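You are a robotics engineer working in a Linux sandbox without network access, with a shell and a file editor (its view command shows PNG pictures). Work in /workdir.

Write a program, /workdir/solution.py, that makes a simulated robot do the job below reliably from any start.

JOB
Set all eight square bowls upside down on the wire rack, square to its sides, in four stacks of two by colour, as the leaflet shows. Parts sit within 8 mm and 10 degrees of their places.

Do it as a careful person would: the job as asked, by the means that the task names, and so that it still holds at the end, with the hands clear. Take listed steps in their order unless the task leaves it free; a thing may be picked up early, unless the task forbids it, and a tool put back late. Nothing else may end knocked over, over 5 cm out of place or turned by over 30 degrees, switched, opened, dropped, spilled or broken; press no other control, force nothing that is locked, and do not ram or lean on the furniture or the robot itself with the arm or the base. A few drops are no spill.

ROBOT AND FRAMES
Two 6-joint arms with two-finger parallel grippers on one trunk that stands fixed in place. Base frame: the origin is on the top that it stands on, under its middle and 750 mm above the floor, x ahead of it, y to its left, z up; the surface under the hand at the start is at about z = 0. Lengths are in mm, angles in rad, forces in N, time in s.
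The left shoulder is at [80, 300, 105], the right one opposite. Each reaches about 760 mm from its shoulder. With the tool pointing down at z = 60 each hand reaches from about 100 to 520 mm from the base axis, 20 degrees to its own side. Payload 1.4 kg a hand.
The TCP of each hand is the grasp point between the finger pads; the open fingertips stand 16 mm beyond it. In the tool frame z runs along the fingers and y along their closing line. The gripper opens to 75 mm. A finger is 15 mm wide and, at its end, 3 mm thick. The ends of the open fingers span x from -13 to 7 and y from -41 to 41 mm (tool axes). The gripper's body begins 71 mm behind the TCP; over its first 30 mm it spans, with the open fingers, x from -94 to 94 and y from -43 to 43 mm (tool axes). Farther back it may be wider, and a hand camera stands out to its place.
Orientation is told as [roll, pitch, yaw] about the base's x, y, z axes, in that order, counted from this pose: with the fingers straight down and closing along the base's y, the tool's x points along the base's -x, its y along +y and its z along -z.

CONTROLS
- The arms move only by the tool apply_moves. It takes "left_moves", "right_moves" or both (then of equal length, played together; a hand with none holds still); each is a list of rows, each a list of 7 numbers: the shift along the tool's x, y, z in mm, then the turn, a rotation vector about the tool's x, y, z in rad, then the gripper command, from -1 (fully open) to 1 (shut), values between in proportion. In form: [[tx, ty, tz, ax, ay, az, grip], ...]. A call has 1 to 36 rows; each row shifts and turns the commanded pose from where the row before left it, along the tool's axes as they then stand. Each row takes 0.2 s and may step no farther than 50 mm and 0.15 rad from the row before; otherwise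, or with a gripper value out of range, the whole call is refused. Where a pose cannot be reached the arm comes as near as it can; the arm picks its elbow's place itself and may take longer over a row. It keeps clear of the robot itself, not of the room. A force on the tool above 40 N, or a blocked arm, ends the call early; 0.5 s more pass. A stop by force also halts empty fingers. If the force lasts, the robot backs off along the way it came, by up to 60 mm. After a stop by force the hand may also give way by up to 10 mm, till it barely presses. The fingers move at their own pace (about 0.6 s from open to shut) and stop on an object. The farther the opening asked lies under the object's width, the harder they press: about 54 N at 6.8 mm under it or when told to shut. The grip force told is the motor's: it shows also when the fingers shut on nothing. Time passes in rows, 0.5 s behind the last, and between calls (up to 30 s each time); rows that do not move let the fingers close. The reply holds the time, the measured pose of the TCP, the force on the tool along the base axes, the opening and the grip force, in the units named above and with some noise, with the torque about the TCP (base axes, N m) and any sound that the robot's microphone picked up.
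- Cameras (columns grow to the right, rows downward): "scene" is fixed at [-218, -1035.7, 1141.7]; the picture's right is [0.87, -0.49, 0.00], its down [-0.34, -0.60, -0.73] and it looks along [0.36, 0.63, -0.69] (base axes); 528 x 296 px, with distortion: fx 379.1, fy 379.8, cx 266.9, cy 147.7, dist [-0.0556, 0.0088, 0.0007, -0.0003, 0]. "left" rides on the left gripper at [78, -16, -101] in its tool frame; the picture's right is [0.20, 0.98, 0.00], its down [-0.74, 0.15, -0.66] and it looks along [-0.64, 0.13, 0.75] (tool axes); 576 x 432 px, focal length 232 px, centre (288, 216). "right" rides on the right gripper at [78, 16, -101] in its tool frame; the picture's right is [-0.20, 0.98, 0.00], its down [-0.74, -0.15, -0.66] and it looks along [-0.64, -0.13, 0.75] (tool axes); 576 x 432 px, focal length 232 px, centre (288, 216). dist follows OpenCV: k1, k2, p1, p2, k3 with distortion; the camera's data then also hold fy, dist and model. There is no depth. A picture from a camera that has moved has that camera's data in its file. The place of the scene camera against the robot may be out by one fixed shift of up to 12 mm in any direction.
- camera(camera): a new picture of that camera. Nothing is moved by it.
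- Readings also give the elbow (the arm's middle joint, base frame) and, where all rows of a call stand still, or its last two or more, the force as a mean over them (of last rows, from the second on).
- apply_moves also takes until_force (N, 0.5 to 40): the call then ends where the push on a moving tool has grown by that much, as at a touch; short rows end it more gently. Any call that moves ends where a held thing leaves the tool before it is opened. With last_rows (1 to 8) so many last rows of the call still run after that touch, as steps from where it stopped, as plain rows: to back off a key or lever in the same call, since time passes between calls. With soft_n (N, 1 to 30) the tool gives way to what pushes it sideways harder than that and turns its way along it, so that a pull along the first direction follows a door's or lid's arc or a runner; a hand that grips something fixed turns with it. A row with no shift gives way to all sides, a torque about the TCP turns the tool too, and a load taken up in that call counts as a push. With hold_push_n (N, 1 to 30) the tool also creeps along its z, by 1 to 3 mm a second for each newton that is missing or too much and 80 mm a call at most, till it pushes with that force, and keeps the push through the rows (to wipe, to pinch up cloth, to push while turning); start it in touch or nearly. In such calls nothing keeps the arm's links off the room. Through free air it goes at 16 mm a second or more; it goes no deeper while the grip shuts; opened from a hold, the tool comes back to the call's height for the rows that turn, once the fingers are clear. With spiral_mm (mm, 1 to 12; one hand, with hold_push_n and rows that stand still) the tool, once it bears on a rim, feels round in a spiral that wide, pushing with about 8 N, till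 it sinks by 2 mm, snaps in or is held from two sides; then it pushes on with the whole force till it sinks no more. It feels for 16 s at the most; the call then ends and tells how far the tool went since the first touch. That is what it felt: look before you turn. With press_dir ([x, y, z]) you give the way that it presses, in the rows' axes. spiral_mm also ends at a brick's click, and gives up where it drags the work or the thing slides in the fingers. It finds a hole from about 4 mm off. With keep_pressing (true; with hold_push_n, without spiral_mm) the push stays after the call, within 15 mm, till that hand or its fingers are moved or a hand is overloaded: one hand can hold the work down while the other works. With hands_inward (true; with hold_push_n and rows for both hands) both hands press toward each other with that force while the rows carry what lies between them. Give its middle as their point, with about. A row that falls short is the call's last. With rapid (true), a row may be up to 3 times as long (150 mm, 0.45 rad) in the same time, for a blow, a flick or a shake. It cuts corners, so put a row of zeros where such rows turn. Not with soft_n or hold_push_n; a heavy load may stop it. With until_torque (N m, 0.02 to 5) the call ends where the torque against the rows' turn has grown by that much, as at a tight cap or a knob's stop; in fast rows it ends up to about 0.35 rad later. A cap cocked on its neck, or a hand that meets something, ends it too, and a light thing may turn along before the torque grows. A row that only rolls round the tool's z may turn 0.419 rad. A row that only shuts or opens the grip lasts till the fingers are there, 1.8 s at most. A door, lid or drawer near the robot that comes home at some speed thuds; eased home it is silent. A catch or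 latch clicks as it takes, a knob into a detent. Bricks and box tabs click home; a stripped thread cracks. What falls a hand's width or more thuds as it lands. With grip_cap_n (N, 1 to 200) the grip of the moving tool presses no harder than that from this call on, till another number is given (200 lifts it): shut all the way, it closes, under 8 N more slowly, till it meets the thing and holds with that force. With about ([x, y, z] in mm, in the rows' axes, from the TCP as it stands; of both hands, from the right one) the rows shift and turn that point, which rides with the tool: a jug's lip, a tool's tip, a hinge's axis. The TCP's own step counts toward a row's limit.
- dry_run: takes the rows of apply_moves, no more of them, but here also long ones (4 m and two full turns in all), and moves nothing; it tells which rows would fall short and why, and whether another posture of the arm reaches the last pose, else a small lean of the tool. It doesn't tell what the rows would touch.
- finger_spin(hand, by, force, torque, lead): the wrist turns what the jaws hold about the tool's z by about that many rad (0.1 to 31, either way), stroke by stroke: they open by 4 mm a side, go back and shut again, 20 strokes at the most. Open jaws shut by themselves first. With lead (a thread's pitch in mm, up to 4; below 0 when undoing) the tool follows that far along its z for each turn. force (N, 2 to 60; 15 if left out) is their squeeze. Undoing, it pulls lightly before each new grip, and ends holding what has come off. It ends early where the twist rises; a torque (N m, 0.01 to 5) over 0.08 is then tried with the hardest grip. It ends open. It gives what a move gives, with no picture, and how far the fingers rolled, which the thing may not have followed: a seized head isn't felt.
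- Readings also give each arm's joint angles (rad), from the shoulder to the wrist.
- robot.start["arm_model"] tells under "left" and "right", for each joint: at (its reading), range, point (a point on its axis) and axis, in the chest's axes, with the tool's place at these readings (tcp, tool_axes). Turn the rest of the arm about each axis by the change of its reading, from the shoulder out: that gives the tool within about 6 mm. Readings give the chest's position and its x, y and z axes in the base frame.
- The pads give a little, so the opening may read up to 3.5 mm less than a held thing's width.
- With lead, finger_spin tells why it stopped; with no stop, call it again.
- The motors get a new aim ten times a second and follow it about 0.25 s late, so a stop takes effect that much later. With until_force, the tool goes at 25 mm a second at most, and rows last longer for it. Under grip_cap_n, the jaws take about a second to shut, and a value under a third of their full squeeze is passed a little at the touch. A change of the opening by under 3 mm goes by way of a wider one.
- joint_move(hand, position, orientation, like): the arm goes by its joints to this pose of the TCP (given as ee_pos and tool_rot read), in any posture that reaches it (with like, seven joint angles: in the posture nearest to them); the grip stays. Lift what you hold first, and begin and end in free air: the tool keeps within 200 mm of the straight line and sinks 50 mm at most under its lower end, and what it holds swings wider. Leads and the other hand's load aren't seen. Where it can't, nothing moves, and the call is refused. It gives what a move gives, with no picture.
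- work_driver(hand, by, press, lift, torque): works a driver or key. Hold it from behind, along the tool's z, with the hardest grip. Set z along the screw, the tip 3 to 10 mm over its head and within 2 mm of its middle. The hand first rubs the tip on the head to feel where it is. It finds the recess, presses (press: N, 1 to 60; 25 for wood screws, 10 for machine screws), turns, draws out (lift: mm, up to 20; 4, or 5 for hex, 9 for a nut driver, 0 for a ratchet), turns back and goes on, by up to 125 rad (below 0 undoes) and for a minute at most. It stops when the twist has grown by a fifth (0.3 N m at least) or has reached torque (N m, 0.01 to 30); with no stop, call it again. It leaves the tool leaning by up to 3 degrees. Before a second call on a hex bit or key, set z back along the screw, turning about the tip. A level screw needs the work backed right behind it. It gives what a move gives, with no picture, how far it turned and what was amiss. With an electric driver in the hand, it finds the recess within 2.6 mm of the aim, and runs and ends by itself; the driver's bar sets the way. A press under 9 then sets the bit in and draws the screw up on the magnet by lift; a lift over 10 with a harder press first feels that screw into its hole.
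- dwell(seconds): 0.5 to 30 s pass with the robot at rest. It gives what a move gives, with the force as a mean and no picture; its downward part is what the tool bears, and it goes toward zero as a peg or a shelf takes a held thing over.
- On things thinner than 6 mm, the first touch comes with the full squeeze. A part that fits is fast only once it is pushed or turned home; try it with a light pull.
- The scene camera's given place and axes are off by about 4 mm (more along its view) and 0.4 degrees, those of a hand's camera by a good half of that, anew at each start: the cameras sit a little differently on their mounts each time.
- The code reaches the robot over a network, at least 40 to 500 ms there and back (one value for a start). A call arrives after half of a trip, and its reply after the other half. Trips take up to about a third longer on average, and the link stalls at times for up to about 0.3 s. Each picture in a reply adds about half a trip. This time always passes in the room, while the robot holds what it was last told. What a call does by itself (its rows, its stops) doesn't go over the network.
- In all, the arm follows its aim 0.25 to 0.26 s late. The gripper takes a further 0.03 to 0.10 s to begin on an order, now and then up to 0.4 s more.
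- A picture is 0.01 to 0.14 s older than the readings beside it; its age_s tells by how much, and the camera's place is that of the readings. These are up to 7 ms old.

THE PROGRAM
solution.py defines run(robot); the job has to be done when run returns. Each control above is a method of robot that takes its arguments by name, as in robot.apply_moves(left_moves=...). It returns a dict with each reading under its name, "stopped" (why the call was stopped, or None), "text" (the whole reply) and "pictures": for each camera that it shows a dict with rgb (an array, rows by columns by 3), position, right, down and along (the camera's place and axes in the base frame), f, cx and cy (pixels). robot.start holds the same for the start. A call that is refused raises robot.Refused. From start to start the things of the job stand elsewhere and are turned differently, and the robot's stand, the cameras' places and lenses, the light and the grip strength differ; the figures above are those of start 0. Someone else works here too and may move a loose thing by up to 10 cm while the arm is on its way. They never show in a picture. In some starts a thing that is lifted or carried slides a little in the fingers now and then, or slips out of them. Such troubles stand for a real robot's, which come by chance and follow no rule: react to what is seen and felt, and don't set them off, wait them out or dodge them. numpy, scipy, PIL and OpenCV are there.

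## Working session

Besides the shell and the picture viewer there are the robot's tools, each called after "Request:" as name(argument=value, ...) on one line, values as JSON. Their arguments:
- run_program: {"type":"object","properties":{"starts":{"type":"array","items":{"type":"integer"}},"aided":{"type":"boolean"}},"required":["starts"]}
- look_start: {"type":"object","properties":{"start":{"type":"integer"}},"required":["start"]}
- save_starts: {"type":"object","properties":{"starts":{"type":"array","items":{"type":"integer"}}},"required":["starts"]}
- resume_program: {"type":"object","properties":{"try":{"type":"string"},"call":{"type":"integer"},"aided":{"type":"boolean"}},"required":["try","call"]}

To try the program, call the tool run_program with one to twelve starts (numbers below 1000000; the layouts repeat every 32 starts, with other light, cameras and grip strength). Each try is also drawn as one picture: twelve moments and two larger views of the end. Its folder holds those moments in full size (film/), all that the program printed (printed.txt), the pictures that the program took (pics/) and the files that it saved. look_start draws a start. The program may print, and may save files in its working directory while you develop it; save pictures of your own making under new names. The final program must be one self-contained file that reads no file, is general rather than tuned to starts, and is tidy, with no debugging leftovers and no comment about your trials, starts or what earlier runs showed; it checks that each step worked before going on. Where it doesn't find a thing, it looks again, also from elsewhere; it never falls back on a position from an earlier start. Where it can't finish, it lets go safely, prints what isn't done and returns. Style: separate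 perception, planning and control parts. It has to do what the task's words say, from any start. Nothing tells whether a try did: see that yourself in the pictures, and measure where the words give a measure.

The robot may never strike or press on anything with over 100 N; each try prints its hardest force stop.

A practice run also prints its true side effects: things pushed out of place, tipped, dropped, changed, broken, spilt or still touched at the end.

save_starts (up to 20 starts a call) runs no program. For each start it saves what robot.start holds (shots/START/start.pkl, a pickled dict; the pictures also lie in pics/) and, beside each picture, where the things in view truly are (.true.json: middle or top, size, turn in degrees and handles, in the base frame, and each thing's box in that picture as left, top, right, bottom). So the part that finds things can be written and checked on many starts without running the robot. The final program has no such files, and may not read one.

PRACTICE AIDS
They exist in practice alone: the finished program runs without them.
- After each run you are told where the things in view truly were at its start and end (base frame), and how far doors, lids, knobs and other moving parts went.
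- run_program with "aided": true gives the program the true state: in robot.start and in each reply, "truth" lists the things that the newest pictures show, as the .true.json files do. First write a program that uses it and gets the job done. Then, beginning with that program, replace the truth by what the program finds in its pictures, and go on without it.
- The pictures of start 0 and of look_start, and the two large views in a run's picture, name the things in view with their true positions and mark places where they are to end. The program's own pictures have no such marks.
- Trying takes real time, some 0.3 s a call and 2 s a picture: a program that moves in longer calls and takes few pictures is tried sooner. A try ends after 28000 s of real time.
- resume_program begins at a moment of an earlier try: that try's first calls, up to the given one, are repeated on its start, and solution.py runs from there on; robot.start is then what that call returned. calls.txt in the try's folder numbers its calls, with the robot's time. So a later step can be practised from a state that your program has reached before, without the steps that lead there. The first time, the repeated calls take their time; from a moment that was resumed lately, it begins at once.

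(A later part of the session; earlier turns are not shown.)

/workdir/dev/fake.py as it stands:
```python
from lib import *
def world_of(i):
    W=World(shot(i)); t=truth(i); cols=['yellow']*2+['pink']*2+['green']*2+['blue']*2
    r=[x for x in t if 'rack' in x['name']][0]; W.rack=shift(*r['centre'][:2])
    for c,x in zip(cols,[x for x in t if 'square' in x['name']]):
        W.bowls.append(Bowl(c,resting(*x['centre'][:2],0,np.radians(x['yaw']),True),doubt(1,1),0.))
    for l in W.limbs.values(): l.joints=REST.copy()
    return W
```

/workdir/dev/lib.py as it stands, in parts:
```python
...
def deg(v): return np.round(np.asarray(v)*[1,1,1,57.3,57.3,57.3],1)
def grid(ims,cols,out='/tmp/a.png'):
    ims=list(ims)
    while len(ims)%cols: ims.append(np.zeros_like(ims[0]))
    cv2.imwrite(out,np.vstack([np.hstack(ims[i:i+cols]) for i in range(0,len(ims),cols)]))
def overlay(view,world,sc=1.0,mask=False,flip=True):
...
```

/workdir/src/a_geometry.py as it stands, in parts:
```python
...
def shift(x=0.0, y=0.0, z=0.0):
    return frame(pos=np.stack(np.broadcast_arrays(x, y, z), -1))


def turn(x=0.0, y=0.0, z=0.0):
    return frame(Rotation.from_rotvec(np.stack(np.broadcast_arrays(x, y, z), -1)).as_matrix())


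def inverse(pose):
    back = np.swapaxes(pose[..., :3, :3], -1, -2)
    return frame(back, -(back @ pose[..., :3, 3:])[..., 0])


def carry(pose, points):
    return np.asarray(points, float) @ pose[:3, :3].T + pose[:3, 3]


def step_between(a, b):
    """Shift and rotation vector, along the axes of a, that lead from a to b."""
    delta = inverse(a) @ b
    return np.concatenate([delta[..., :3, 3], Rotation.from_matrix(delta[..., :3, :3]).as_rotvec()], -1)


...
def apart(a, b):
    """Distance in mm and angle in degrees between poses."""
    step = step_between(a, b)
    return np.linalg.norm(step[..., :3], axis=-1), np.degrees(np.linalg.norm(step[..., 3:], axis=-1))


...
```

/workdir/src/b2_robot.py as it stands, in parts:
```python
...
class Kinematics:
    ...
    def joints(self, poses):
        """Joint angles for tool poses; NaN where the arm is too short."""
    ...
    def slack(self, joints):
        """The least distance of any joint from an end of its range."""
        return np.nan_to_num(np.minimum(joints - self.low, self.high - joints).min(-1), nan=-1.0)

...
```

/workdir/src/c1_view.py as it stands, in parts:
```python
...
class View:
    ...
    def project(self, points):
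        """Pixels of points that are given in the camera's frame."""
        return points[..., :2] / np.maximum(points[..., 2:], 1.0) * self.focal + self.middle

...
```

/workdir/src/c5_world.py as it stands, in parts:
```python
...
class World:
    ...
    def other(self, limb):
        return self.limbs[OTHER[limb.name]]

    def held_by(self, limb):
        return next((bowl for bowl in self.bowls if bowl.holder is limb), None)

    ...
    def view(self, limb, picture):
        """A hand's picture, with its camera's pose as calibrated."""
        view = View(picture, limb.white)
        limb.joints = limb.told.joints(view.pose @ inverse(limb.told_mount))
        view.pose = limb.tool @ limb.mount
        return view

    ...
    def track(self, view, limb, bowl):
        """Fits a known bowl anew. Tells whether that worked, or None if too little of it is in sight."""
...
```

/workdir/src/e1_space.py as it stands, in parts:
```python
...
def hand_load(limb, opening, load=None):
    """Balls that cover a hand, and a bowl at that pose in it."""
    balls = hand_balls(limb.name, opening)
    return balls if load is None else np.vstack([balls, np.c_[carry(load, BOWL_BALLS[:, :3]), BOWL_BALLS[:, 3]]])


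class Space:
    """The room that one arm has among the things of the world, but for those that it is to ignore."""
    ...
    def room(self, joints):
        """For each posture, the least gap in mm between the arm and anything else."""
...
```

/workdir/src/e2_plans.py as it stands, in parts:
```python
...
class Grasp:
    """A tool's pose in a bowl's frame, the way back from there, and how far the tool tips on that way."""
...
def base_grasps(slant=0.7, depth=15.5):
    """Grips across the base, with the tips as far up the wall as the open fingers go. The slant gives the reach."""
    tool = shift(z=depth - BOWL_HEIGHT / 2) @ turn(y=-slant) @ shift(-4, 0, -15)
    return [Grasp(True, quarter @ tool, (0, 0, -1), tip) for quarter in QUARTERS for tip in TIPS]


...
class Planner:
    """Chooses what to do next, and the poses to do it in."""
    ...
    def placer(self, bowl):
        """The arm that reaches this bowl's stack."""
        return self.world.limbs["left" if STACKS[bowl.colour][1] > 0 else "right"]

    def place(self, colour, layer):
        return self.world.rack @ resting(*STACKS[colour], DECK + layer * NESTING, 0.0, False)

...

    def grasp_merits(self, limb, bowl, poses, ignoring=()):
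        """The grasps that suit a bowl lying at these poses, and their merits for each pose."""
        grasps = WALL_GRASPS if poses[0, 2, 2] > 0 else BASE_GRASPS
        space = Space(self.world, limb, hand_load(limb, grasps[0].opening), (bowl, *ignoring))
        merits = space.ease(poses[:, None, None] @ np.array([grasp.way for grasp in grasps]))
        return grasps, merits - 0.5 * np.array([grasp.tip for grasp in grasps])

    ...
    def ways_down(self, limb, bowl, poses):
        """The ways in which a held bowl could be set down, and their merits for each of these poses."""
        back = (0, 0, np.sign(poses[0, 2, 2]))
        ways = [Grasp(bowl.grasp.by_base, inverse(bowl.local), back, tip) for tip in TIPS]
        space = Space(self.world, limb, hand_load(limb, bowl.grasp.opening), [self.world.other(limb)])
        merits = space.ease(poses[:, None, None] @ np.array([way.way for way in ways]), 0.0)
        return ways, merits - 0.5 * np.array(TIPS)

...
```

```bash
cd /workdir
cat > /tmp/t.py <<'E'
import sys; sys.path.insert(0,'/workdir/dev')
from fake import *
for i in (0,4,29):
  W=world_of(i); P=Planner(W); 
  for c,b in zip(STACKS,W.bowls): b.colour=c; b.local=P.place(c,0)
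  for c in STACKS:
    L=P.placer([b for b in W.bowls if b.colour==c][0]); sp=Space(W,L,hand_load(L,75),[W.other(L)])
    for beta in (.5,.6,.7,.8):
      out=[]
      g0=base_grasps(beta,13)[8]
      for tip in (0,.24,.36):
        g=Grasp(True,g0.tool,g0.back,tip)
        best=max((L.model.joints(s@g.way) for s in P.place(c,1)@QUARTERS),key=lambda q:L.model.slack(q).min())
        out.append(f'{L.model.slack(best).round(2)}')
      print(i,c,beta,*out,sp.room(best).round(),best[0].round(2))
E
python /tmp/t.py
```

```text
0 blue 0.5 [ 0.28  0.14 -0.03 -1.  ] [0.28 0.29 0.3  0.31] [0.28 0.36 0.44 0.52] [-1. 22. 45. 68.] [ 0.57  0.39  0.82  1.5  -0.26  0.51]
0 blue 0.6 [0.43 0.31 0.19 0.03] [0.43 0.45 0.47 0.49] [0.43 0.52 0.6  0.69] [-1. 22. 45. 55.] [ 0.59  0.28  1.    1.34 -0.32  0.51]
0 blue 0.7 [0.58 0.48 0.37 0.25] [0.58 0.61 0.63 0.66] [0.58 0.67 0.76 0.87] [-1. 22. 36. 41.] [ 0.62  0.19  1.16  1.19 -0.38  0.5 ]
0 blue 0.8 [0.74 0.63 0.53 0.43] [0.74 0.76 0.79 0.83] [0.74 0.83 0.93 0.87] [-1. 18. 22. 27.] [ 0.65  0.1   1.31  1.04 -0.45  0.48]
0 pink 0.5 [ 0.09 -1.   -1.   -1.  ] [0.09 0.09 0.09 0.09] [0.09 0.19 0.28 0.37] [-1. 22. 45. 68.] [-0.7   0.64  0.42  1.69  0.31 -0.64]
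0 pink 0.6 [ 0.29  0.13 -1.   -1.  ] [0.29 0.3  0.32 0.34] [0.29 0.38 0.47 0.57] [-1. 22. 45. 55.] [-0.73  0.5   0.69  1.48  0.39 -0.63]
0 pink 0.7 [ 0.46  0.34  0.2  -1.  ] [0.46 0.48 0.51 0.54] [0.46 0.55 0.65 0.76] [-1. 22. 36. 41.] [-0.76  0.39  0.89  1.31  0.46 -0.63]
0 pink 0.8 [0.62 0.51 0.4  0.26] [0.62 0.65 0.69 0.73] [0.62 0.72 0.83 0.75] [-1. 18. 22. 27.] [-0.79  0.3   1.06  1.15  0.53 -0.61]
0 green 0.5 [ 0.3   0.19  0.09 -0.03] [0.3  0.29 0.27 0.26] [0.3  0.33 0.36 0.41] [-1. 22. 45. 68.] [ 0.73  0.08  1.21  1.47 -0.33  0.67]
0 green 0.6 [0.41 0.3  0.2  0.09] [0.41 0.39 0.38 0.38] [0.41 0.44 0.48 0.53] [-1. 22. 45. 69.] [ 0.77 -0.    1.32  1.37 -0.41  0.68]
0 green 0.7 [0.51 0.41 0.31 0.21] [0.51 0.5  0.5  0.51] [0.51 0.55 0.6  0.67] [-1. 22. 45. 69.] [ 0.82 -0.07  1.42  1.27 -0.49  0.68]
0 green 0.8 [0.62 0.52 0.43 0.33] [0.62 0.62 0.62 0.64] [0.62 0.67 0.73 0.65] [-1. 22. 46. 69.] [ 0.86 -0.14  1.53  1.16 -0.57  0.68]
0 yellow 0.5 [ 0.21  0.08 -0.05 -0.27] [0.21 0.18 0.16 0.14] [0.21 0.23 0.26 0.3 ] [-1. 22. 45. 68.] [-0.7   0.29  0.94  1.57 -0.38  0.81]
0 yellow 0.6 [ 0.31  0.2   0.08 -0.06] [0.31 0.29 0.28 0.27] [0.31 0.34 0.38 0.43] [-1. 22. 45. 69.] [-0.91  0.22  1.07  1.46  0.46 -0.82]
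0 yellow 0.7 [0.42 0.31 0.21 0.09] [0.42 0.41 0.4  0.4 ] [0.42 0.46 0.5  0.57] [-1. 22. 45. 69.] [-0.95  0.15  1.18  1.36  0.55 -0.82]
0 yellow 0.8 [0.53 0.43 0.33 0.22] [0.53 0.52 0.53 0.54] [0.53 0.58 0.64 0.56] [-1. 22. 46. 69.] [-1.    0.09  1.29  1.25  0.65 -0.82]
4 blue 0.5 [-1. -1. -1. -1.] [-1. -1. -1. -1.] [-1.   -1.    0.13  0.25] [-35. -35.  45.  68.] [ 0.76   nan   nan   nan -0.33  0.69]
4 blue 0.6 [ 0.17 -1.   -1.   -1.  ] [0.17 0.18 0.19 0.2 ] [0.17 0.28 0.37 0.48] [-1. 22. 45. 55.] [ 0.78  0.65  0.44  1.6  -0.41  0.69]
4 blue 0.7 [ 0.37  0.22 -1.   -1.  ] [0.37 0.39 0.42 0.45] [0.37 0.47 0.57 0.69] [-1. 22. 36. 41.] [ 0.81  0.51  0.7   1.4  -0.49  0.68]
4 blue 0.8 [0.55 0.43 0.29 0.05] [0.55 0.58 0.61 0.65] [0.55 0.65 0.77 0.71] [-1. 18. 22. 27.] [ 0.84  0.41  0.9   1.23 -0.56  0.66]
4 pink 0.5 [ 0.33  0.2   0.07 -0.14] [0.33 0.34 0.35 0.37] [0.33 0.41 0.48 0.57] [-1. 22. 45. 68.] [-0.49  0.3   0.94  1.45  0.23 -0.44]
4 pink 0.6 [0.48 0.36 0.25 0.12] [0.48 0.49 0.51 0.53] [0.48 0.56 0.64 0.73] [-1. 22. 45. 55.] [-0.52  0.2   1.1   1.3   0.28 -0.44]
4 pink 0.7 [0.62 0.52 0.42 0.31] [0.62 0.65 0.67 0.7 ] [0.62 0.71 0.8  0.9 ] [-1. 22. 36. 41.] [-0.54  0.11  1.25  1.15  0.34 -0.43]
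4 pink 0.8 [0.77 0.67 0.58 0.48] [0.77 0.8  0.83 0.87] [0.77 0.87 0.96 0.94] [-1. 18. 22. 27.] [-0.57  0.03  1.4   1.    0.4  -0.42]
4 green 0.5 [ 0.13 -0.01 -0.22 -1.  ] [0.2  0.18 0.17 0.16] [0.2  0.24 0.29 0.34] [-1. 22. 45. 68.] [ 0.76  0.38  0.82  1.58  0.35 -0.74]
4 green 0.6 [ 0.33  0.2   0.08 -0.1 ] [0.33 0.32 0.31 0.31] [0.33 0.37 0.43 0.5 ] [-1. 22. 45. 69.] [ 0.73  0.29  0.97  1.45  0.44 -0.75]
4 green 0.7 [0.45 0.34 0.23 0.1 ] [0.45 0.45 0.46 0.47] [0.45 0.51 0.57 0.66] [-1. 22. 45. 69.] [ 0.69  0.22  1.11  1.32  0.52 -0.75]
4 green 0.8 [0.58 0.47 0.37 0.26] [0.58 0.59 0.6  0.63] [0.58 0.65 0.72 0.63] [-1. 22. 46. 55.] [ 0.65  0.15  1.24  1.2   0.61 -0.74]
4 yellow 0.5 [0.33 0.23 0.13 0.02] [0.33 0.32 0.31 0.3 ] [0.33 0.36 0.4  0.45] [-1. 22. 45. 68.] [-0.65 -0.01  1.3   1.44  0.29 -0.59]
4 yellow 0.6 [0.44 0.33 0.24 0.14] [0.44 0.43 0.42 0.42] [0.44 0.47 0.51 0.57] [-1. 22. 45. 69.] [-0.69 -0.09  1.41  1.34  0.37 -0.6 ]
4 yellow 0.7 [0.54 0.44 0.35 0.25] [0.54 0.53 0.54 0.54] [0.54 0.58 0.63 0.7 ] [-1. 22. 45. 69.] [-0.73 -0.16  1.51  1.24  0.44 -0.6 ]
4 yellow 0.8 [0.65 0.55 0.46 0.37] [0.65 0.65 0.66 0.67] [0.65 0.7  0.76 0.72] [-1. 22. 46. 69.] [-0.78 -0.24  1.61  1.13  0.53 -0.6 ]
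29 blue 0.5 [ 0.23  0.09 -0.06 -1.  ] [0.23 0.22 0.21 0.21] [0.23 0.28 0.33 0.4 ] [-1. 22. 45. 68.] [ 0.75  0.36  0.85  1.55 -0.33  0.68]
29 blue 0.6 [ 0.36  0.24  0.12 -0.04] [0.36 0.36 0.36 0.37] [0.36 0.42 0.48 0.56] [-1. 22. 45. 55.] [ 0.78  0.27  1.    1.41 -0.41  0.69]
29 blue 0.7 [0.49 0.38 0.27 0.15] [0.49 0.5  0.51 0.52] [0.49 0.56 0.63 0.72] [-1. 22. 36. 41.] [ 0.82  0.19  1.14  1.28 -0.49  0.68]
29 blue 0.8 [0.62 0.52 0.42 0.31] [0.62 0.64 0.66 0.69] [0.62 0.7  0.77 0.68] [-1. 18. 22. 27.] [ 0.85  0.12  1.28  1.15 -0.57  0.67]
29 pink 0.5 [ 0.28  0.16  0.04 -0.13] [0.28 0.28 0.28 0.28] [0.28 0.34 0.39 0.46] [-1. 22. 45. 68.] [-0.68  0.26  0.99  1.49  0.31 -0.62]
29 pink 0.6 [0.41 0.3  0.19 0.06] [0.41 0.41 0.42 0.43] [0.41 0.47 0.53 0.61] [-1. 22. 45. 55.] [-0.72  0.17  1.13  1.36  0.38 -0.62]
29 pink 0.7 [0.54 0.43 0.33 0.22] [0.54 0.55 0.56 0.58] [0.54 0.61 0.68 0.77] [-1. 22. 36. 41.] [-0.75  0.09  1.26  1.24  0.46 -0.62]
29 pink 0.8 [0.67 0.57 0.47 0.37] [0.67 0.68 0.7  0.73] [0.67 0.75 0.82 0.73] [-1. 18. 22. 27.] [-0.79  0.02  1.39  1.11  0.53 -0.61]
29 green 0.5 [ 0.27  0.16  0.06 -0.07] [0.27 0.25 0.23 0.21] [0.27 0.29 0.31 0.34] [-1. 22. 45. 68.] [ 0.76  0.08  1.2   1.5   0.36 -0.75]
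29 green 0.6 [0.37 0.26 0.16 0.05] [0.37 0.35 0.33 0.32] [0.37 0.39 0.42 0.46] [-1. 22. 45. 69.] [ 0.71  0.01  1.3   1.41  0.44 -0.76]
29 green 0.7 [0.46 0.36 0.26 0.16] [0.46 0.45 0.44 0.43] [0.46 0.49 0.53 0.58] [-1. 22. 45. 69.] [ 0.67 -0.05  1.4   1.31  0.53 -0.77]
29 green 0.8 [0.56 0.46 0.37 0.27] [0.56 0.55 0.55 0.56] [0.56 0.6  0.65 0.58] [-1. 22. 46. 55.] [ 0.62 -0.11  1.5   1.22  0.62 -0.77]
29 yellow 0.5 [ 0.24  0.14  0.03 -0.08] [0.24 0.21 0.17 0.14] [0.24 0.24 0.24 0.25] [-1. 22. 45. 68.] [-0.9   0.01  1.27  1.53  0.38 -0.83]
29 yellow 0.6 [0.32 0.22 0.12 0.01] [0.32 0.29 0.26 0.23] [0.32 0.32 0.33 0.34] [-1. 22. 45. 69.] [-0.95 -0.05  1.36  1.46  0.48 -0.85]
29 yellow 0.7 [0.4 0.3 0.2 0.1] [0.4  0.37 0.34 0.32] [0.4  0.4  0.42 0.44] [-1. 22. 45. 69.] [-1.   -0.11  1.44  1.38  0.57 -0.87]
29 yellow 0.8 [0.48 0.38 0.29 0.19] [0.48 0.45 0.43 0.42] [0.48 0.49 0.51 0.5 ] [-1. 22. 46. 59.] [-0.52 -0.16  1.53  1.3  -0.67  0.88]
```

```bash
cd /workdir
python - <<'E'
p='/workdir/src/e2_plans.py'; s=open(p).read()
s=s.replace("space = Space(self.world, limb, hand_load(limb, grasps[0].opening), (bowl, *ignoring))","space = Space(self.world, limb, hand_load(limb, grasps[0].opening), [bowl, *self.nested(poses[0]), *ignoring])")
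s=s.replace("space = Space(self.world, limb, hand_load(limb, bowl.grasp.opening), [self.world.other(limb)])","ignoring = [self.world.other(limb), *self.nested(poses[0])]\n        space = Space(self.world, limb, hand_load(limb, bowl.grasp.opening), ignoring)")
s=s.replace("    def grasp_merits(",'''    def nested(self, pose):
        """The bowls that one at this pose lies in or on so closely that fingers fit round both."""
        return [bowl for bowl in self.world.bowls if apart(bowl.pose, pose)[0] < 2.5 * NESTING]

    def grasp_merits(''')
open(p,'w').write(s)
E
cd dev; V=1 timeout 500 python mock.py 0 2>&1 | tail -50 | tr '\n' ';'; (timeout 400 python mock.py 1 4 7 17 > /tmp/m1.txt 2>&1 & timeout 400 python mock.py 29 6 3 27 > /tmp/m2.txt 2>&1; wait); cat /tmp/m1.txt /tmp/m2.txt | cut -c1-300 | uniq -c
```

```text
51 search [];55 take ['blue'];68 hand_over ['left', 'blue', '', ''];91 stack ['right', 'blue', '', ''];116 search [];130 take ['pink'];142 hand_over ['right', 'pink', '', ''];165 stack ['left', 'pink', '', ''];193 take ['green'];209 hand_over ['left', 'green', '', ''];231 stack ['right', 'green', '', ''];261 take ['yellow'];278 hand_over ['right', 'yellow', '', ''];297 stack ['left', 'yellow', '', ''];325 take ['blue'];339 set_down ['right', 'blue'];354 take ['blue'];375 hand_over ['left', 'blue', '', ''];399 stack ['right', 'blue', '', ''];428 take ['pink'];442 set_down ['left', 'pink'];457 take ['pink'];479 hand_over ['right', 'pink', '', ''];501 stack ['left', 'pink', '', ''];526 take ['green'];541 set_down ['right', 'green'];551 take ['green'];572 hand_over ['left', 'green', '', ''];598 stack ['right', 'green', '', ''];631 take ['yellow'];650 hand_over ['right', 'yellow', '', ''];673 stack ['left', 'yellow', '', ''];all eight bowls are in their places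;== 0 [3.  0.1] robot 712s calls 247 pics 130 cpu 54 least 12.2 [];      1 the blue bowl is not seen where it was
      8 the yellow bowl is not seen where it was
     96 the blue bowl is not seen where it was
      1 not done: the upper blue bowl is not in its place
      1 not done: the upper pink bowl is not in its place
      1 not done: the upper green bowl is not in its place
      1 not done: the upper yellow bowl is not in its place
      1 == 1 [510.2 180. ] robot 977s calls 341 pics 172 cpu 106 least 20.1 []
      1 the left hand finds no place to look from
      1 all eight bowls are in their places
      1 == 4 [2.1 0.2] robot 794s calls 264 pics 135 cpu 95 least -26.6 []
      1 all eight bowls are in their places
      1 == 7 [3.3 0.4] robot 740s calls 256 pics 131 cpu 89 least 1.5 []
      1 all eight bowls are in their places
      1 == 17 [3.3 0.3] robot 702s calls 248 pics 129 cpu 88 least -14.3 []
      1 the pink bowl is not seen where it was
      1 all eight bowls are in their places
      1 == 29 [1.9 0.3] robot 995s calls 354 pics 181 cpu 102 least -2.4 []
      1 all eight bowls are in their places
      1 == 6 [2.3 0.5] robot 702s calls 241 pics 125 cpu 99 least 10.9 []
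      1 all eight bowls are in their places
      1 == 3 [2.6 0.1] robot 834s calls 276 pics 144 cpu 97 least 18.4 []
      1 all eight bowls are in their places
      1 == 27 [2.6 0.1] robot 754s calls 264 pics 136 cpu 88 least 13.1 []
```

```bash
cd /workdir
cat > dev/drive.py <<'E'
from lib import *
import lib, traceback
class Logged:
    def __init__(s,robot):
        s._r=robot; s.start=robot.start; s.Refused=robot.Refused; s.n=0; s.clock=0; s.truth=robot.start.get('truth'); s.out=open('trace.txt','w',buffering=1); s.pic=None; s.last=robot.start
    def say(s,*a): s.out.write(f'{s.n:3d} {s.clock:6.1f} '+' '.join(map(str,a))+'\n')
    def __getattr__(s,name):
        f=getattr(s._r,name)
        def g(**k):
            s.n+=1; r=f(**k)
            if name=='camera': s.truth=r.get('truth'); s.pic=r['pictures'][k['camera']]; return r
            s.clock=r['clock']; s.last=r
            odd=[l for l in r['text'].split('\n') if l.split(':')[0] not in ('clock','chest position','chest axes') and not l.startswith(('left_','right_')) and 'allow a turn' not in l and l.strip()]
            if r['stopped'] or odd: s.say('!!',name,r['stopped'],odd)
            return r
        return g
def rel_truth(R,W,b):
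    if not R.truth or W.rack is None: return ''
    rk=[t for t in R.truth if 'rack' in t['name']]
    if rk: R.rack=shift(*rk[0]['centre'][:2])@turn(z=np.radians(rk[0]['yaw']+90))
    if not hasattr(R,'rack'): return ''
    p=(inverse(W.rack)@b.pose); ts=[t for t in R.truth if 'square' in t['name']]
    if not ts: return 'no truth'
    t=min(ts,key=lambda t:np.linalg.norm(carry(inverse(R.rack),t['centre'])-p[:3,3])); c=carry(inverse(R.rack),t['centre'])
    return f"est {p[:3,3].round(1)} tilt {np.degrees(np.arccos(p[2,2])):.0f} err {(p[:3,3]-c).round(1)} ttilt {t['tilt']}"
def drive(robot,stop_after=None):
    R=Logged(robot); J=Job(R); W=J.world; os.makedirs('views',exist_ok=True)
    lib.print=lambda *a: (R.say('PRINT',*a),print(R.n,*a))
    def name(x): return getattr(x,'name',None) or getattr(x,'colour','')
    def wrap(o,n,before=None,after=None):
        f=getattr(o,n)
        def g(*a,**k):
            if before: before(*a)
            r=f(*a,**k)
            if after: after(r,*a)
            return r
        setattr(o,n,g)
    count=[0]
    for n in ('take','hand_over','set_down','stack','search','inspect','recover'):
        wrap(J,n,lambda *a,n=n: R.say('==',n,*map(name,a)))
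    def snap(v,limb):
        W2=copy.copy(W); W2.__dict__={k:x for k,x in W.__dict__.items() if not callable(x)}
        pickle.dump((W2,limb.name,R.pic,R.truth),open(f'views/{R.n:03d}.pkl','wb'))
    wrap(J,'view',after=snap)
    def racked(ok,v,limb,*a): 
        R.say('  rack',limb.name,ok,f'{W.last_fit.matched:.3f} seen {W.last_fit.seen:.2f}',deg(step_between(v.p0,v.pose)),W.calibration.state[36:].round(2)) if hasattr(W,'last_fit') else 0
    wrap(W,'sight_rack',lambda v,*a: setattr(v,'p0',v.pose),racked)
    def tracked(r,v,limb,b):
        if r is not None or hasattr(b,'last_fit'):
            f=getattr(b,'last_fit',None)
            R.say('  trk',limb.name,b.colour,r,f'm {f.matched:.2f} s {f.seen:.2f}' if f else '',rel_truth(R,W,b),('inhand',deg(step_between(b.grasp.held,inverse(b.local))).tolist(),'w',b.holder.width) if b.holder else b.support)
    wrap(W,'track',lambda v,l,b: b.__dict__.pop('last_fit',0),tracked)
    wrap(W,'discover',after=lambda b,v,limb,c: b and R.say('  new',limb.name,c,f'm {b.last_fit.matched:.2f} s {b.last_fit.seen:.2f}',rel_truth(R,W,b)))
    for limb,arm in J.arms.items():
        wrap(arm,'grip',after=lambda r,o,limb=limb: R.say('  grip',limb.name,o,limb.width,R.last[limb.name+'_grasp_force'],R.last[limb.name+'_contact_force']))
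        wrap(arm,'settle',lambda g,w,limb=limb: setattr(R,'s0',(R.n,np.round(apart(limb.tool,g),1))),lambda r,g,w,limb=limb: R.say('  settle',limb.name,R.n-R.s0[0],R.s0[1],np.round(apart(limb.tool,g),1)))
    if stop_after: J.MOST_STEPS=stop_after
    try: J.run()
    except Exception: R.say(traceback.format_exc()); print(traceback.format_exc()[-600:])
    R.say('cal',np.degrees(W.calibration.state[:6]).round(1),W.calibration.state[6:9].round(1),np.degrees(W.calibration.state[18:24]).round(1),W.calibration.state[24:27].round(1))
E
cat > solution.py <<'E'
import sys; sys.path.insert(0,'/workdir/dev')
from drive import drive
def run(robot): drive(robot,14)
E
```

```text
(no output)
```

Request:
run_program(starts=[0], aided=true)

```text
start 0: the program ran to its end; ended at 355 s after 192 calls; force stops 0; side effects: none; picture: runs/015_start0/film.png
truly, at the start (base frame, mm): square bowl middle [244.0, 202.0, 22.0], turned -108.0 degrees; square bowl middle [445.0, -471.0, 22.0], turned 103.0 degrees; square bowl middle [205.0, 362.0, 22.0], turned -33.0 degrees; square bowl middle [437.0, -304.0, 22.0], turned -163.0 degrees; square bowl middle [383.0, 194.0, 22.0], turned -87.0 degrees; square bowl middle [298.0, -298.0, 22.0], turned -50.0 degrees; square bowl middle [447.0, 382.0, 22.0], turned -51.0 degrees; square bowl middle [305.0, -456.0, 22.0], turned -166.0 degrees; bowl leaflet middle [618.0, -416.0, 133.0], turned -90.0 degrees; wire rack middle [383.0, -38.0, 86.0], turned -90.0 degrees
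truly, at the end (base frame, mm): square bowl middle [244.0, 202.0, 22.0], turned -108.0 degrees; square bowl middle [445.0, -471.0, 22.0], turned 103.0 degrees; square bowl middle [205.0, 362.0, 22.0], turned -33.0 degrees; square bowl middle [437.0, -304.0, 22.0], turned -163.0 degrees; square bowl middle [383.0, 194.0, 22.0], turned -87.0 degrees; square bowl middle [298.0, -298.0, 22.0], turned -50.0 degrees; square bowl middle [429.0, -93.0, 171.0], turned 88.0 degrees; square bowl middle [305.0, -456.0, 22.0], turned -166.0 degrees; wire rack middle [383.0, -38.0, 86.0], turned -90.0 degrees; bowl leaflet middle [618.0, -416.0, 133.0], turned -90.0 degrees
159 the blue bowl or the rack has shifted
164 the blue bowl or the rack has shifted
173 the blue bowl or the rack has shifted
191 the left hand finds no place to look from
192 not done: the lower pink bowl is not in its place
192 not done: the lower green bowl is not in its place
192 not done: the lower yellow bowl is not in its place
192 not done: the upper blue bowl is not in its place
192 not done: the upper pink bowl is not in its place
192 not done: the upper green bowl is not in its place
192 not done: the upper yellow bowl is not in its place
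```

```bash
cd /workdir; cut -c1-190 runs/015_start0/trace.txt | grep -v "trk.* 0.0$" | head -170
```

```text
  6   13.6   rack left True 0.119 seen 0.89 [-5.8  2.8 -4.7  1.1  2.1 -1.9] [377.41 -42.04  -0.02]
  6   13.6   new left green m 1.00 s 0.62 est [ -2.6 231.4  20. ] tilt 0 err [-2.6 -0.6 -2. ] ttilt 0
  6   13.6   new left yellow m 0.88 s 0.56 est [-153.5  235.7   22.7] tilt 180 err [-14.5  -4.3   0.7] ttilt 0
  8   26.3   rack left True 0.151 seen 0.83 [-4.1 -5.1 -3.2  0.2  0.4 -1. ] [384.27 -43.69  -0.01]
  8   26.3   new left pink m 0.97 s 0.59 est [-182.5  403.7   19.9] tilt 1 err [-4.5  3.7 -2.1] ttilt 0
 10   30.2   rack left True 0.140 seen 0.92 [-1.7 -0.6 -2.2 -0.   0.1  0.1] [384.17 -43.81  -0.01]
 10   30.2   new left pink m 0.95 s 0.65 est [  54.5 -268.1   20.9] tilt 0 err [ 0.5 -2.1 -1.1] ttilt 0
 12   36.7   rack left True 0.111 seen 0.76 [-2.9 -1.9 -0.3 -0.   0.3  0.3] [382.87 -44.13  -0.01]
 15   47.0   rack right True 0.192 seen 0.87 [-8.5 -2.7  1.6 -2.2  2.2 -2.6] [388.16 -39.61  -0.  ]
 17   50.4   rack right True 0.168 seen 0.91 [ 7.4 -3.2 -3.3  0.9  0.3  0.8] [392.09 -36.72   0.01]
 17   50.4   new right green m 0.81 s 0.58 est [ -76.5 -280.3   22. ] tilt 180 err [  8.5 -20.3  -0. ] ttilt 0
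 19   58.9   rack right True 0.185 seen 0.85 [-0.2  2.7  1.7  0.8  0.2 -0.4] [392.55 -36.88   0.01]
 21   63.5   rack right True 0.153 seen 0.85 [-0.5  0.5 -0.5  0.   0.1  0.1] [392.46 -36.87   0.01]
 22   67.6 == search
 24   71.0   new right yellow m 1.00 s 1.00 est [  67.3 -438.2   16.7] tilt 1 err [ 5.3 -5.2 -5.3] ttilt 0
 27   77.8   new left blue m 1.00 s 1.00 est [ 66.1 426.7  13.9] tilt 1 err [ 2.1  6.7 -8.1] ttilt 0
 30   86.5   rack right True 0.146 seen 0.95 [-2.9  0.9 -1.7 -0.3 -0.2  0.2] [393.1  -36.33   0.01]
 33   98.5   new left yellow m 1.00 s 0.83 est [-142.   239.5   20. ] tilt 1 err [-3.  -0.5 -2. ] ttilt 0
 36  111.3   new right blue m 1.00 s 1.00 est [ -78.  -424.7   16.1] tilt 2 err [-0.  -6.7 -5.9] ttilt 0
 36  111.3 == take blue
 38  119.5   grip left 36.0 36.3 0.1 [-0.9, -1.4, -2.1]
 42  125.5   settle left 1 [2.9 0.7] [1.4 0.5]
 46  128.7   settle left 2 [2.8 0.4] [0.8 0.1]
 47  129.9   grip left 0.0 2.6 53.4 [-2.9, -0.9, 0.3]
 49  132.2   trk left blue True m 0.95 s 0.84 est [ 50.2 412.9  75. ] tilt 5 err [ 1.2  1.9 -1. ] ttilt 4 ('inhand', [0.3, -2.2, 0.8, -4.3, -0.2, -2.3], 'w', 2.6)
 49  132.2 == hand_over left blue  
 52  142.9   trk left blue True m 0.89 s 0.85 est [-111.4  100.   246.7] tilt 91 err [ 3.6 -2.   1.7] ttilt 91 ('inhand', [0.6, -3.6, -0.1, -3.9, -0.6, -1.9], 'w', 2.6)
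 52  142.9   grip right 75.0 75.2 0.0 [0.4, -1.3, -0.4]
 54  147.8   trk right blue True m 0.97 s 0.55 est [-117.6  100.2  250.5] tilt 91 err [-2.6 -1.8  5.5] ttilt 91 ('inhand', [-0.3, 1.7, 5.1, -3.4, 1.5, -1.5], 'w', 2.6)
 57  151.6   settle right 2 [3.6 0.5] [0.6 0.2]
 58  151.6   trk right blue True m 0.97 s 0.86 est [-117.2  101.7  246.2] tilt 88 err [-2.2 -0.3  2.2] ttilt 90 ('inhand', [-3.1, -1.5, 5.2, -4.1, -0.2, -6.1], 'w', 2.6)
 60  155.0   grip right 63.0 72.8 50.6 [4.3, -1.4, 1.5]
 61  156.2   grip left 36.0 35.6 0.0 [-0.8, 0.9, 1.4]
 63  158.2   trk right blue True m 0.99 s 0.92 est [-117.   101.8  244.8] tilt 89 err [-1.  -0.2  1.8] ttilt 90 ('inhand', [-1.5, -0.6, 1.7, -1.0, -0.0, 0.3], 'w', 72.8)
 63  158.2 == stack right blue  
 68  179.5   rack left True 0.107 seen 0.81 [ 0.9 -2.9 -0.5 -0.4  0.  -0.1] [392.6  -36.16   0.01]
 69  179.5   trk right blue True m 0.74 s 0.91 est [ 47.5 -58.5 239.4] tilt 178 err [ 0.5 -2.5  1.4] ttilt 179 ('inhand', [-2.2, 0.6, 2.2, 2.3, 1.3, 0.9], 'w', 72.6)
 73  184.6   settle right 3 [4.7 0.8] [1.1 0.2]
 74  184.6   rack left True 0.107 seen 0.73 [-0.1 -1.7 -0.3 -0.2  0.1 -0.2] [392.39 -36.08   0.01]
 75  184.6   trk right blue True m 0.68 s 0.91 est [ 50.7 -55.1 197. ] tilt 180 err [ 0.7 -2.1  2. ] ttilt 178 ('inhand', [-2.3, 0.9, 2.2, 3.0, 0.8, 1.3], 'w', 72.5)
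 80  189.9   settle right 4 [1.9 0.6] [1.4 0.3]
 81  190.9   grip right 75.0 75.0 0.0 [-2.8, -0.2, -0.8]
 83  193.2   rack left True 0.102 seen 0.74 [ 0.4 -1.3 -0.8 -0.2 -0.  -0.2] [392.27 -36.04   0.01]
 83  193.2   trk left blue True m 1.00 s 0.83 est [ 50.6 -57.8 168.6] tilt 177 err [ 0.6 -3.8 -2.4] ttilt 180 None
 85  197.3   rack right True 0.163 seen 0.79 [-0.   1.   1.2  0.2 -0.2  0.1] [392.08 -36.06   0.01]
 85  197.3   trk right blue True m 0.88 s 1.00 est [ 53.3 -56.2 168.1] tilt 178 err [ 3.3 -2.2 -2.9] ttilt 180 None
 85  197.3 == take blue
 86  203.4   grip right 75.0 75.0 0.1 [1.3, 0.8, 3.3]
 88  206.6   trk right blue True m 0.85 s 0.60 est [ 50.9 -56.1 170.8] tilt 180 err [ 0.9 -2.1 -0.2] ttilt 180 149.4
 93  211.8   settle right 4 [5.7 0.8] [3.8 0.3]
 94  211.8   trk right blue True m 0.77 s 1.00 est [ 50.9 -54.8 172.1] tilt 179 err [ 0.9 -0.8  1.1] ttilt 180 149.4
 96  214.4   grip right 63.0 73.2 53.8 [3.3, 2.9, 5.4]
 98  216.8   trk right blue True m 0.67 s 0.93 est [ 52.  -59.6 229.3] tilt 165 err [ 1.  -4.6 -5.7] ttilt 178 ('inhand', [1.5, 0.8, -6.7, 0.7, -13.3, -1.2], 'w', 73.1)
 98  216.8 == stack right blue  
101  222.5   rack left True 0.140 seen 0.75 [ 1.9  2.7  1.2  0.2 -0.3 -0.3] [391.86 -36.36   0.01]
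102  222.5   trk right blue True m 0.73 s 0.93 est [ 50.1 -54.9 234.9] tilt 179 err [ 2.1 -2.9 -4.1] ttilt 168 ('inhand', [1.4, 1.8, -6.6, 4.1, -13.1, 1.6], 'w', 73.0)
105  226.7   settle right 2 [4.7 1.3] [1.1 0.2]
106  226.7   rack left True 0.145 seen 0.67 [ 1.1  1.6  0.8  0.1 -0.2 -0.2] [391.77 -36.5    0.01]
107  226.7   trk right blue True m 0.78 s 0.95 est [ 51.8 -56.8 195.3] tilt 177 err [ 4.8 -3.8 -4.7] ttilt 167 ('inhand', [1.4, 4.7, -7.7, 9.0, -11.8, 2.9], 'w', 73.0)
109  229.9   settle right 1 [1.8 0.7] [1.  0.5]
110  230.8   grip right 75.0 75.0 0.1 [-3.6, -3.9, -2.9]
112  233.4   rack left True 0.139 seen 0.67 [ 0.7  1.2  0.5  0.1 -0.1 -0.1] [391.71 -36.63   0.01]
112  233.4   trk left blue True m 0.91 s 1.00 est [ 50.1 -59.4 168.8] tilt 179 err [ 2.1 -4.4 -2.2] ttilt 180 None
114  237.1   rack right True 0.169 seen 0.80 [-0.1 -0.   0.1  0.1  0.1 -0. ] [391.7  -36.66   0.01]
114  237.1   trk right blue True m 0.88 s 1.00 est [ 51.3 -57.  168.3] tilt 179 err [ 3.3 -2.  -2.7] ttilt 180 None
114  237.1 == take blue
115  241.5   grip right 75.0 75.0 0.0 [1.1, 0.9, -0.6]
117  244.5   trk right blue True m 0.86 s 0.62 est [ 48.3 -56.8 171.2] tilt 180 err [ 0.3 -1.8  0.2] ttilt 180 149.4
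119  247.3   settle right 1 [4.1 0.9] [1.2 0.1]
120  247.3   trk right blue True m 0.79 s 1.00 est [ 49.1 -56.2 172.6] tilt 179 err [ 1.1 -1.2  1.6] ttilt 180 149.4
122  250.2   grip right 63.0 73.2 49.8 [2.4, 1.6, 2.6]
124  252.6   trk right blue True m 0.71 s 0.96 est [ 50.3 -59.1 228.8] tilt 166 err [ 2.3 -4.1 -6.2] ttilt 179 ('inhand', [1.1, 1.4, -7.5, 2.5, -13.4, 1.2], 'w', 73.3)
124  252.6 == stack right blue  
127  259.2   rack left True 0.103 seen 0.70 [ 1.1  2.   1.5  0.4 -0.2 -0.1] [391.58 -36.58   0.01]
128  259.2   trk right blue True m 0.80 s 0.95 est [ 51.4 -55.5 234.5] tilt 178 err [ 4.4 -2.5 -5.5] ttilt 167 ('inhand', [1.1, 4.8, -8.5, 9.6, -12.4, 5.3], 'w', 73.2)
130  262.6   settle right 1 [2.1 0.6] [0.5 0.3]
131  262.6   rack left True 0.109 seen 0.57 [ 1.1  0.9  1.1  0.2 -0.2 -0.1] [391.51 -36.46   0.01]
132  262.6   trk right blue True m 0.75 s 0.95 est [ 50.4 -55.7 195.4] tilt 180 err [ 4.4 -2.7 -6.6] ttilt 166 ('inhand', [0.9, 4.5, -9.1, 8.6, -12.5, 4.6], 'w', 72.8)
134  265.6   settle right 1 [1.2 0.4] [0.8 0.3]
135  266.5   grip right 75.0 75.0 0.2 [3.3, 3.8, 2.5]
137  268.9   rack left True 0.099 seen 0.67 [-0.3  1.2  0.5  0.2  0.1  0. ] [391.43 -36.53   0.01]
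137  268.9   trk left blue True m 0.91 s 1.00 est [ 47.1 -56.2 169. ] tilt 178 err [ 1.1 -4.2 -2. ] ttilt 180 None
139  273.4   rack right True 0.188 seen 0.77 [-0.3  1.2  0.8  0.2 -0.   0.1] [391.41 -36.33   0.01]
139  273.4   trk right blue True m 0.95 s 1.00 est [ 49.9 -52.6 165.1] tilt 178 err [ 3.9 -0.6 -5.9] ttilt 180 None
139  273.4 == take blue
140  278.8   grip right 75.0 75.0 0.0 [2.1, 0.2, 1.8]
142  282.4   trk right blue True m 0.82 s 0.54 est [ 47.  -53.9 171.2] tilt 178 err [ 1.  -1.9  0.2] ttilt 180 None
145  286.0   settle right 2 [5.  0.8] [1.3 0.2]
146  286.0   trk right blue True m 0.77 s 1.00 est [ 47.1 -53.7 172.4] tilt 179 err [ 1.1 -1.7  1.4] ttilt 180 149.4
148  288.9   grip right 63.0 72.8 50.2 [3.1, 3.9, 4.8]
150  291.0   trk right blue True m 0.79 s 0.91 est [ 54.8 -56.4 232.6] tilt 176 err [ 2.8 -3.4  0.6] ttilt 176 ('inhand', [0.6, 0.3, -1.2, -1.6, -0.5, -0.3], 'w', 72.8)
150  291.0 == stack right blue  
153  297.3   rack left True 0.149 seen 0.69 [ 1.6  1.5  0.9  0.2 -0.2 -0.2] [391.3  -36.31   0.01]
154  297.3   trk right blue True m 0.80 s 0.92 est [ 51.1 -54.8 236.2] tilt 179 err [ 4.1 -4.8  0.2] ttilt 180 ('inhand', [0.7, 0.5, -1.5, -0.8, -1.0, -0.3], 'w', 72.8)
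157  301.4   settle right 2 [6.3 1.3] [1.3 0.5]
158  301.4   rack left True 0.152 seen 0.61 [ 0.8  1.3  0.9  0.2 -0.1 -0.2] [391.17 -36.32   0.01]
159  301.4   trk right blue True m 0.72 s 0.93 est [ 48.6 -54.8 191.9] tilt 168 err [ 0.6 -1.8 -5.1] ttilt 179 ('inhand', [0.9, 1.1, -6.5, 2.5, -13.7, 0.3], 'w', 72.7)
159  301.4 PRINT the blue bowl or the rack has shifted
159  301.4 == recover
160  303.9 == stack right blue  
163  312.9   rack left True 0.113 seen 0.81 [ 1.5  0.5  0.8  0.4 -0.1  0.3] [391.24 -36.16   0.01]
164  312.9   trk right blue True m 0.85 s 0.92 est [ 46.6 -47.2 247.3] tilt 151 err [-0.4  2.8  1.3] ttilt 154 ('inhand', [0.5, -1.5, -3.3, -2.4, 1.9, -2.6], 'w', 73.3)
164  312.9 PRINT the blue bowl or the rack has shifted
164  312.9 == recover
165  315.1 == stack right blue  
168  321.8   rack left True 0.109 seen 0.68 [ 1.4  1.6  1.4  0.5 -0.3 -0.1] [391.21 -36.1    0.01]
169  321.8   trk right blue True m 0.82 s 0.92 est [ 48.9 -57.2 234.2] tilt 176 err [ 4.9 -4.2  1.2] ttilt 176 ('inhand', [0.3, -0.4, -1.4, -4.4, 0.1, -1.9], 'w', 72.8)
171  325.2   settle right 1 [6.8 1.2] [1.2 0.4]
172  325.2   rack left True 0.115 seen 0.59 [ 1.2  1.5  1.1  0.4 -0.3 -0.1] [391.19 -36.06   0.01]
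173  325.2   trk right blue True m 0.70 s 0.94 est [ 48.9 -54.2 190.7] tilt 169 err [ 1.9 -2.2 -5.3] ttilt 177 ('inhand', [1.0, -0.4, -7.6, -2.0, -13.7, -1.6], 'w', 72.8)
173  325.2 PRINT the blue bowl or the rack has shifted
173  325.2 == recover
174  327.9 == stack right blue  
177  331.4   rack left True 0.110 seen 0.83 [ 1.2 -0.6  0.3  0.1 -0.1  0.3] [391.26 -35.84   0.01]
178  331.4   trk right blue True m 0.66 s 0.95 est [ 48.4 -56.2 236.2] tilt 179 err [ 1.4 -2.2 -4.8] ttilt 167 ('inhand', [0.5, 0.3, -7.1, -1.6, -13.8, -1.3], 'w', 72.8)
181  335.7   settle right 2 [6.  1.4] [0.8 0.4]
182  335.7   rack left True 0.105 seen 0.74 [ 0.9 -0.6 -0.   0.  -0.1  0.2] [391.3  -35.71   0.01]
183  335.7   trk right blue True m 0.75 s 0.95 est [ 52.2 -54.7 196.8] tilt 179 err [ 3.2 -0.7 -4.2] ttilt 166 ('inhand', [1.0, 0.3, -7.9, -0.0, -13.4, -0.3], 'w', 72.8)
185  338.8   settle right 1 [1.7 0.5] [0.8 0.3]
186  339.7   grip right 75.0 74.8 0.0 [-2.7, -4.2, -2.1]
188  342.1   rack left True 0.104 seen 0.77 [ 0.5 -0.4 -0.2  0.  -0.1  0.1] [391.31 -35.64   0.01]
188  342.1   trk left blue True m 0.96 s 1.00 est [ 47.6 -60.7 168.5] tilt 179 err [ 1.6 -5.7 -2.5] ttilt 180 None
190  345.9   rack right True 0.179 seen 0.79 [-0.3 -0.8 -0.2 -0.1  0.2 -0.1] [391.38 -35.67   0.01]
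190  345.9   trk right blue True m 0.91 s 1.00 est [ 50.4 -57.3 168.5] tilt 179 err [ 4.4 -2.3 -2.5] ttilt 180 None
190  345.9 == search
191  349.4 PRINT the left hand finds no place to look from
191  349.4 == recover
192  354.6 PRINT not done: the lower pink bowl is not in its place
192  354.6 PRINT not done: the lower green bowl is not in its place
192  354.6 PRINT not done: the lower yellow bowl is not in its place
192  354.6 PRINT not done: the upper blue bowl is not in its place
192  354.6 PRINT not done: the upper pink bowl is not in its place
192  354.6 PRINT not done: the upper green bowl is not in its place
192  354.6 PRINT not done: the upper yellow bowl is not in its place
192  354.6 cal [ 1.   0.7 -0.1  0.3 -1.1 -2.8] [ 3.1  1.6 -0.5] [ 1.4  0.6 -1.1 -2.3 -2.1 -0.6] [-3.3 -1.7 -0.2]
```

View /workdir/runs/015_start0/film.png

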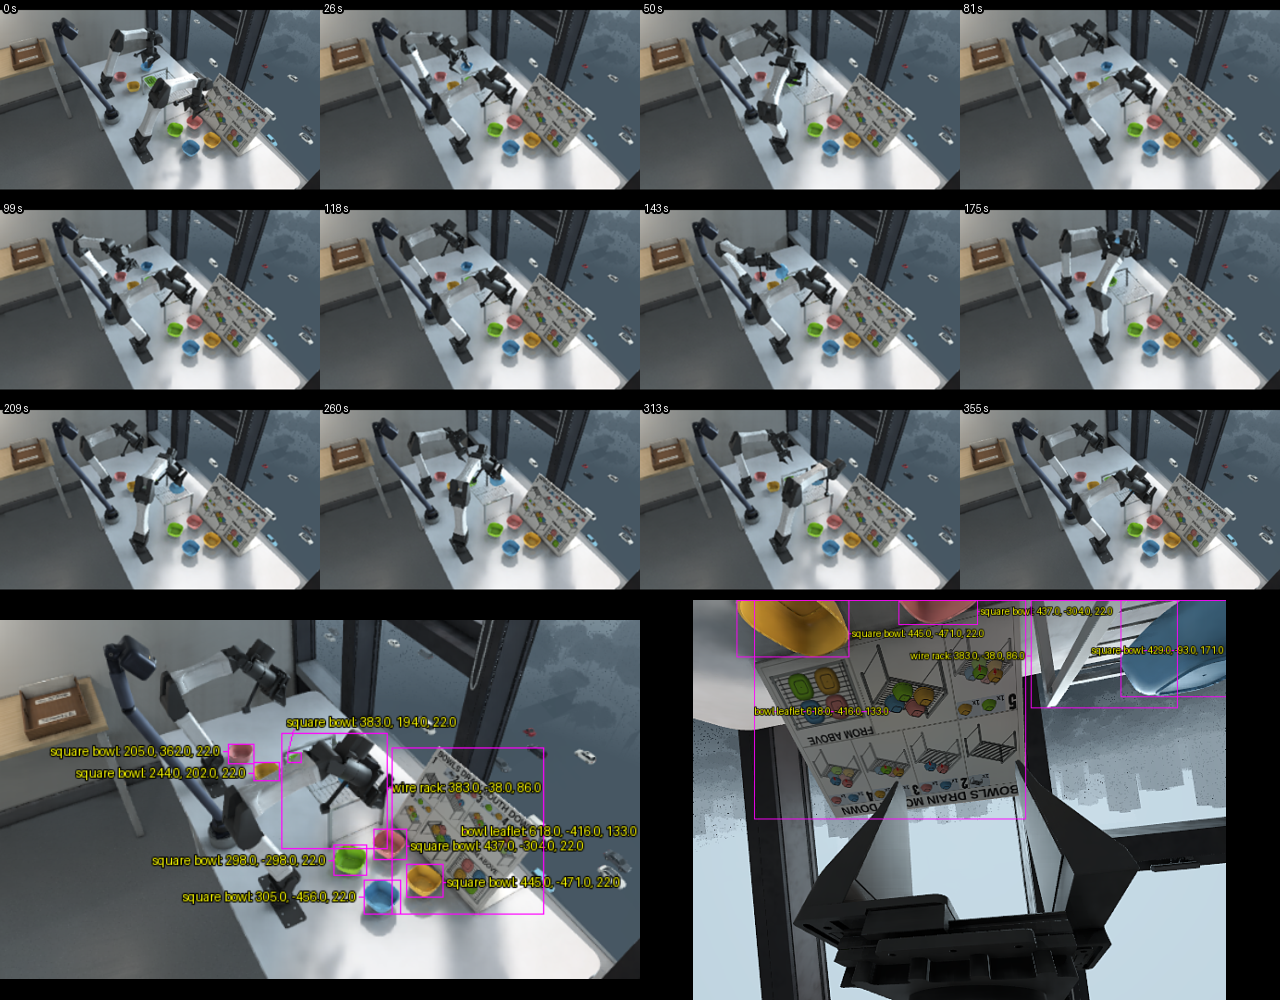

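```bash
cd /workdir; cat > dev/see.py <<'E'
from lib import *
import lib
def load(run,n):
    d=glob.glob(f'/workdir/runs/{run}*/views/{n:03d}.pkl')[0]
    W,h,pic,tr=pickle.load(open(d,'rb')); l=W.limbs[h]; v=W.view(l,pic); return W,l,v,tr
def crop(v,X,im,sc,size=130):
    c=v.project(X[:3,3]); c=(c+.5)*sc
    return cv2.getRectSubPix(im,(int(2*size*sc),int(1.6*size*sc)),tuple(map(float,c)))[::-1,::-1].copy()
E
python - <<'E'
import re
p='/workdir/dev/lib.py'; s=open(p).read()
print(len(s))
E
cat > /tmp/t.py <<'E'
import sys; sys.path.insert(0,'/workdir/dev')
from see import *
ims=[]
for n in (69,75,98,128,154,159):
    W,l,v,tr=load('015',n); b=W.held_by(l); W.track(v,l,b); W.rack=None
    ims.append(crop(v,inverse(v.pose)@b.pose,overlay(v,W,2.2,True,False),2.2,125))
grid(ims,3)
E
python /tmp/t.py
```

```text
1575
```

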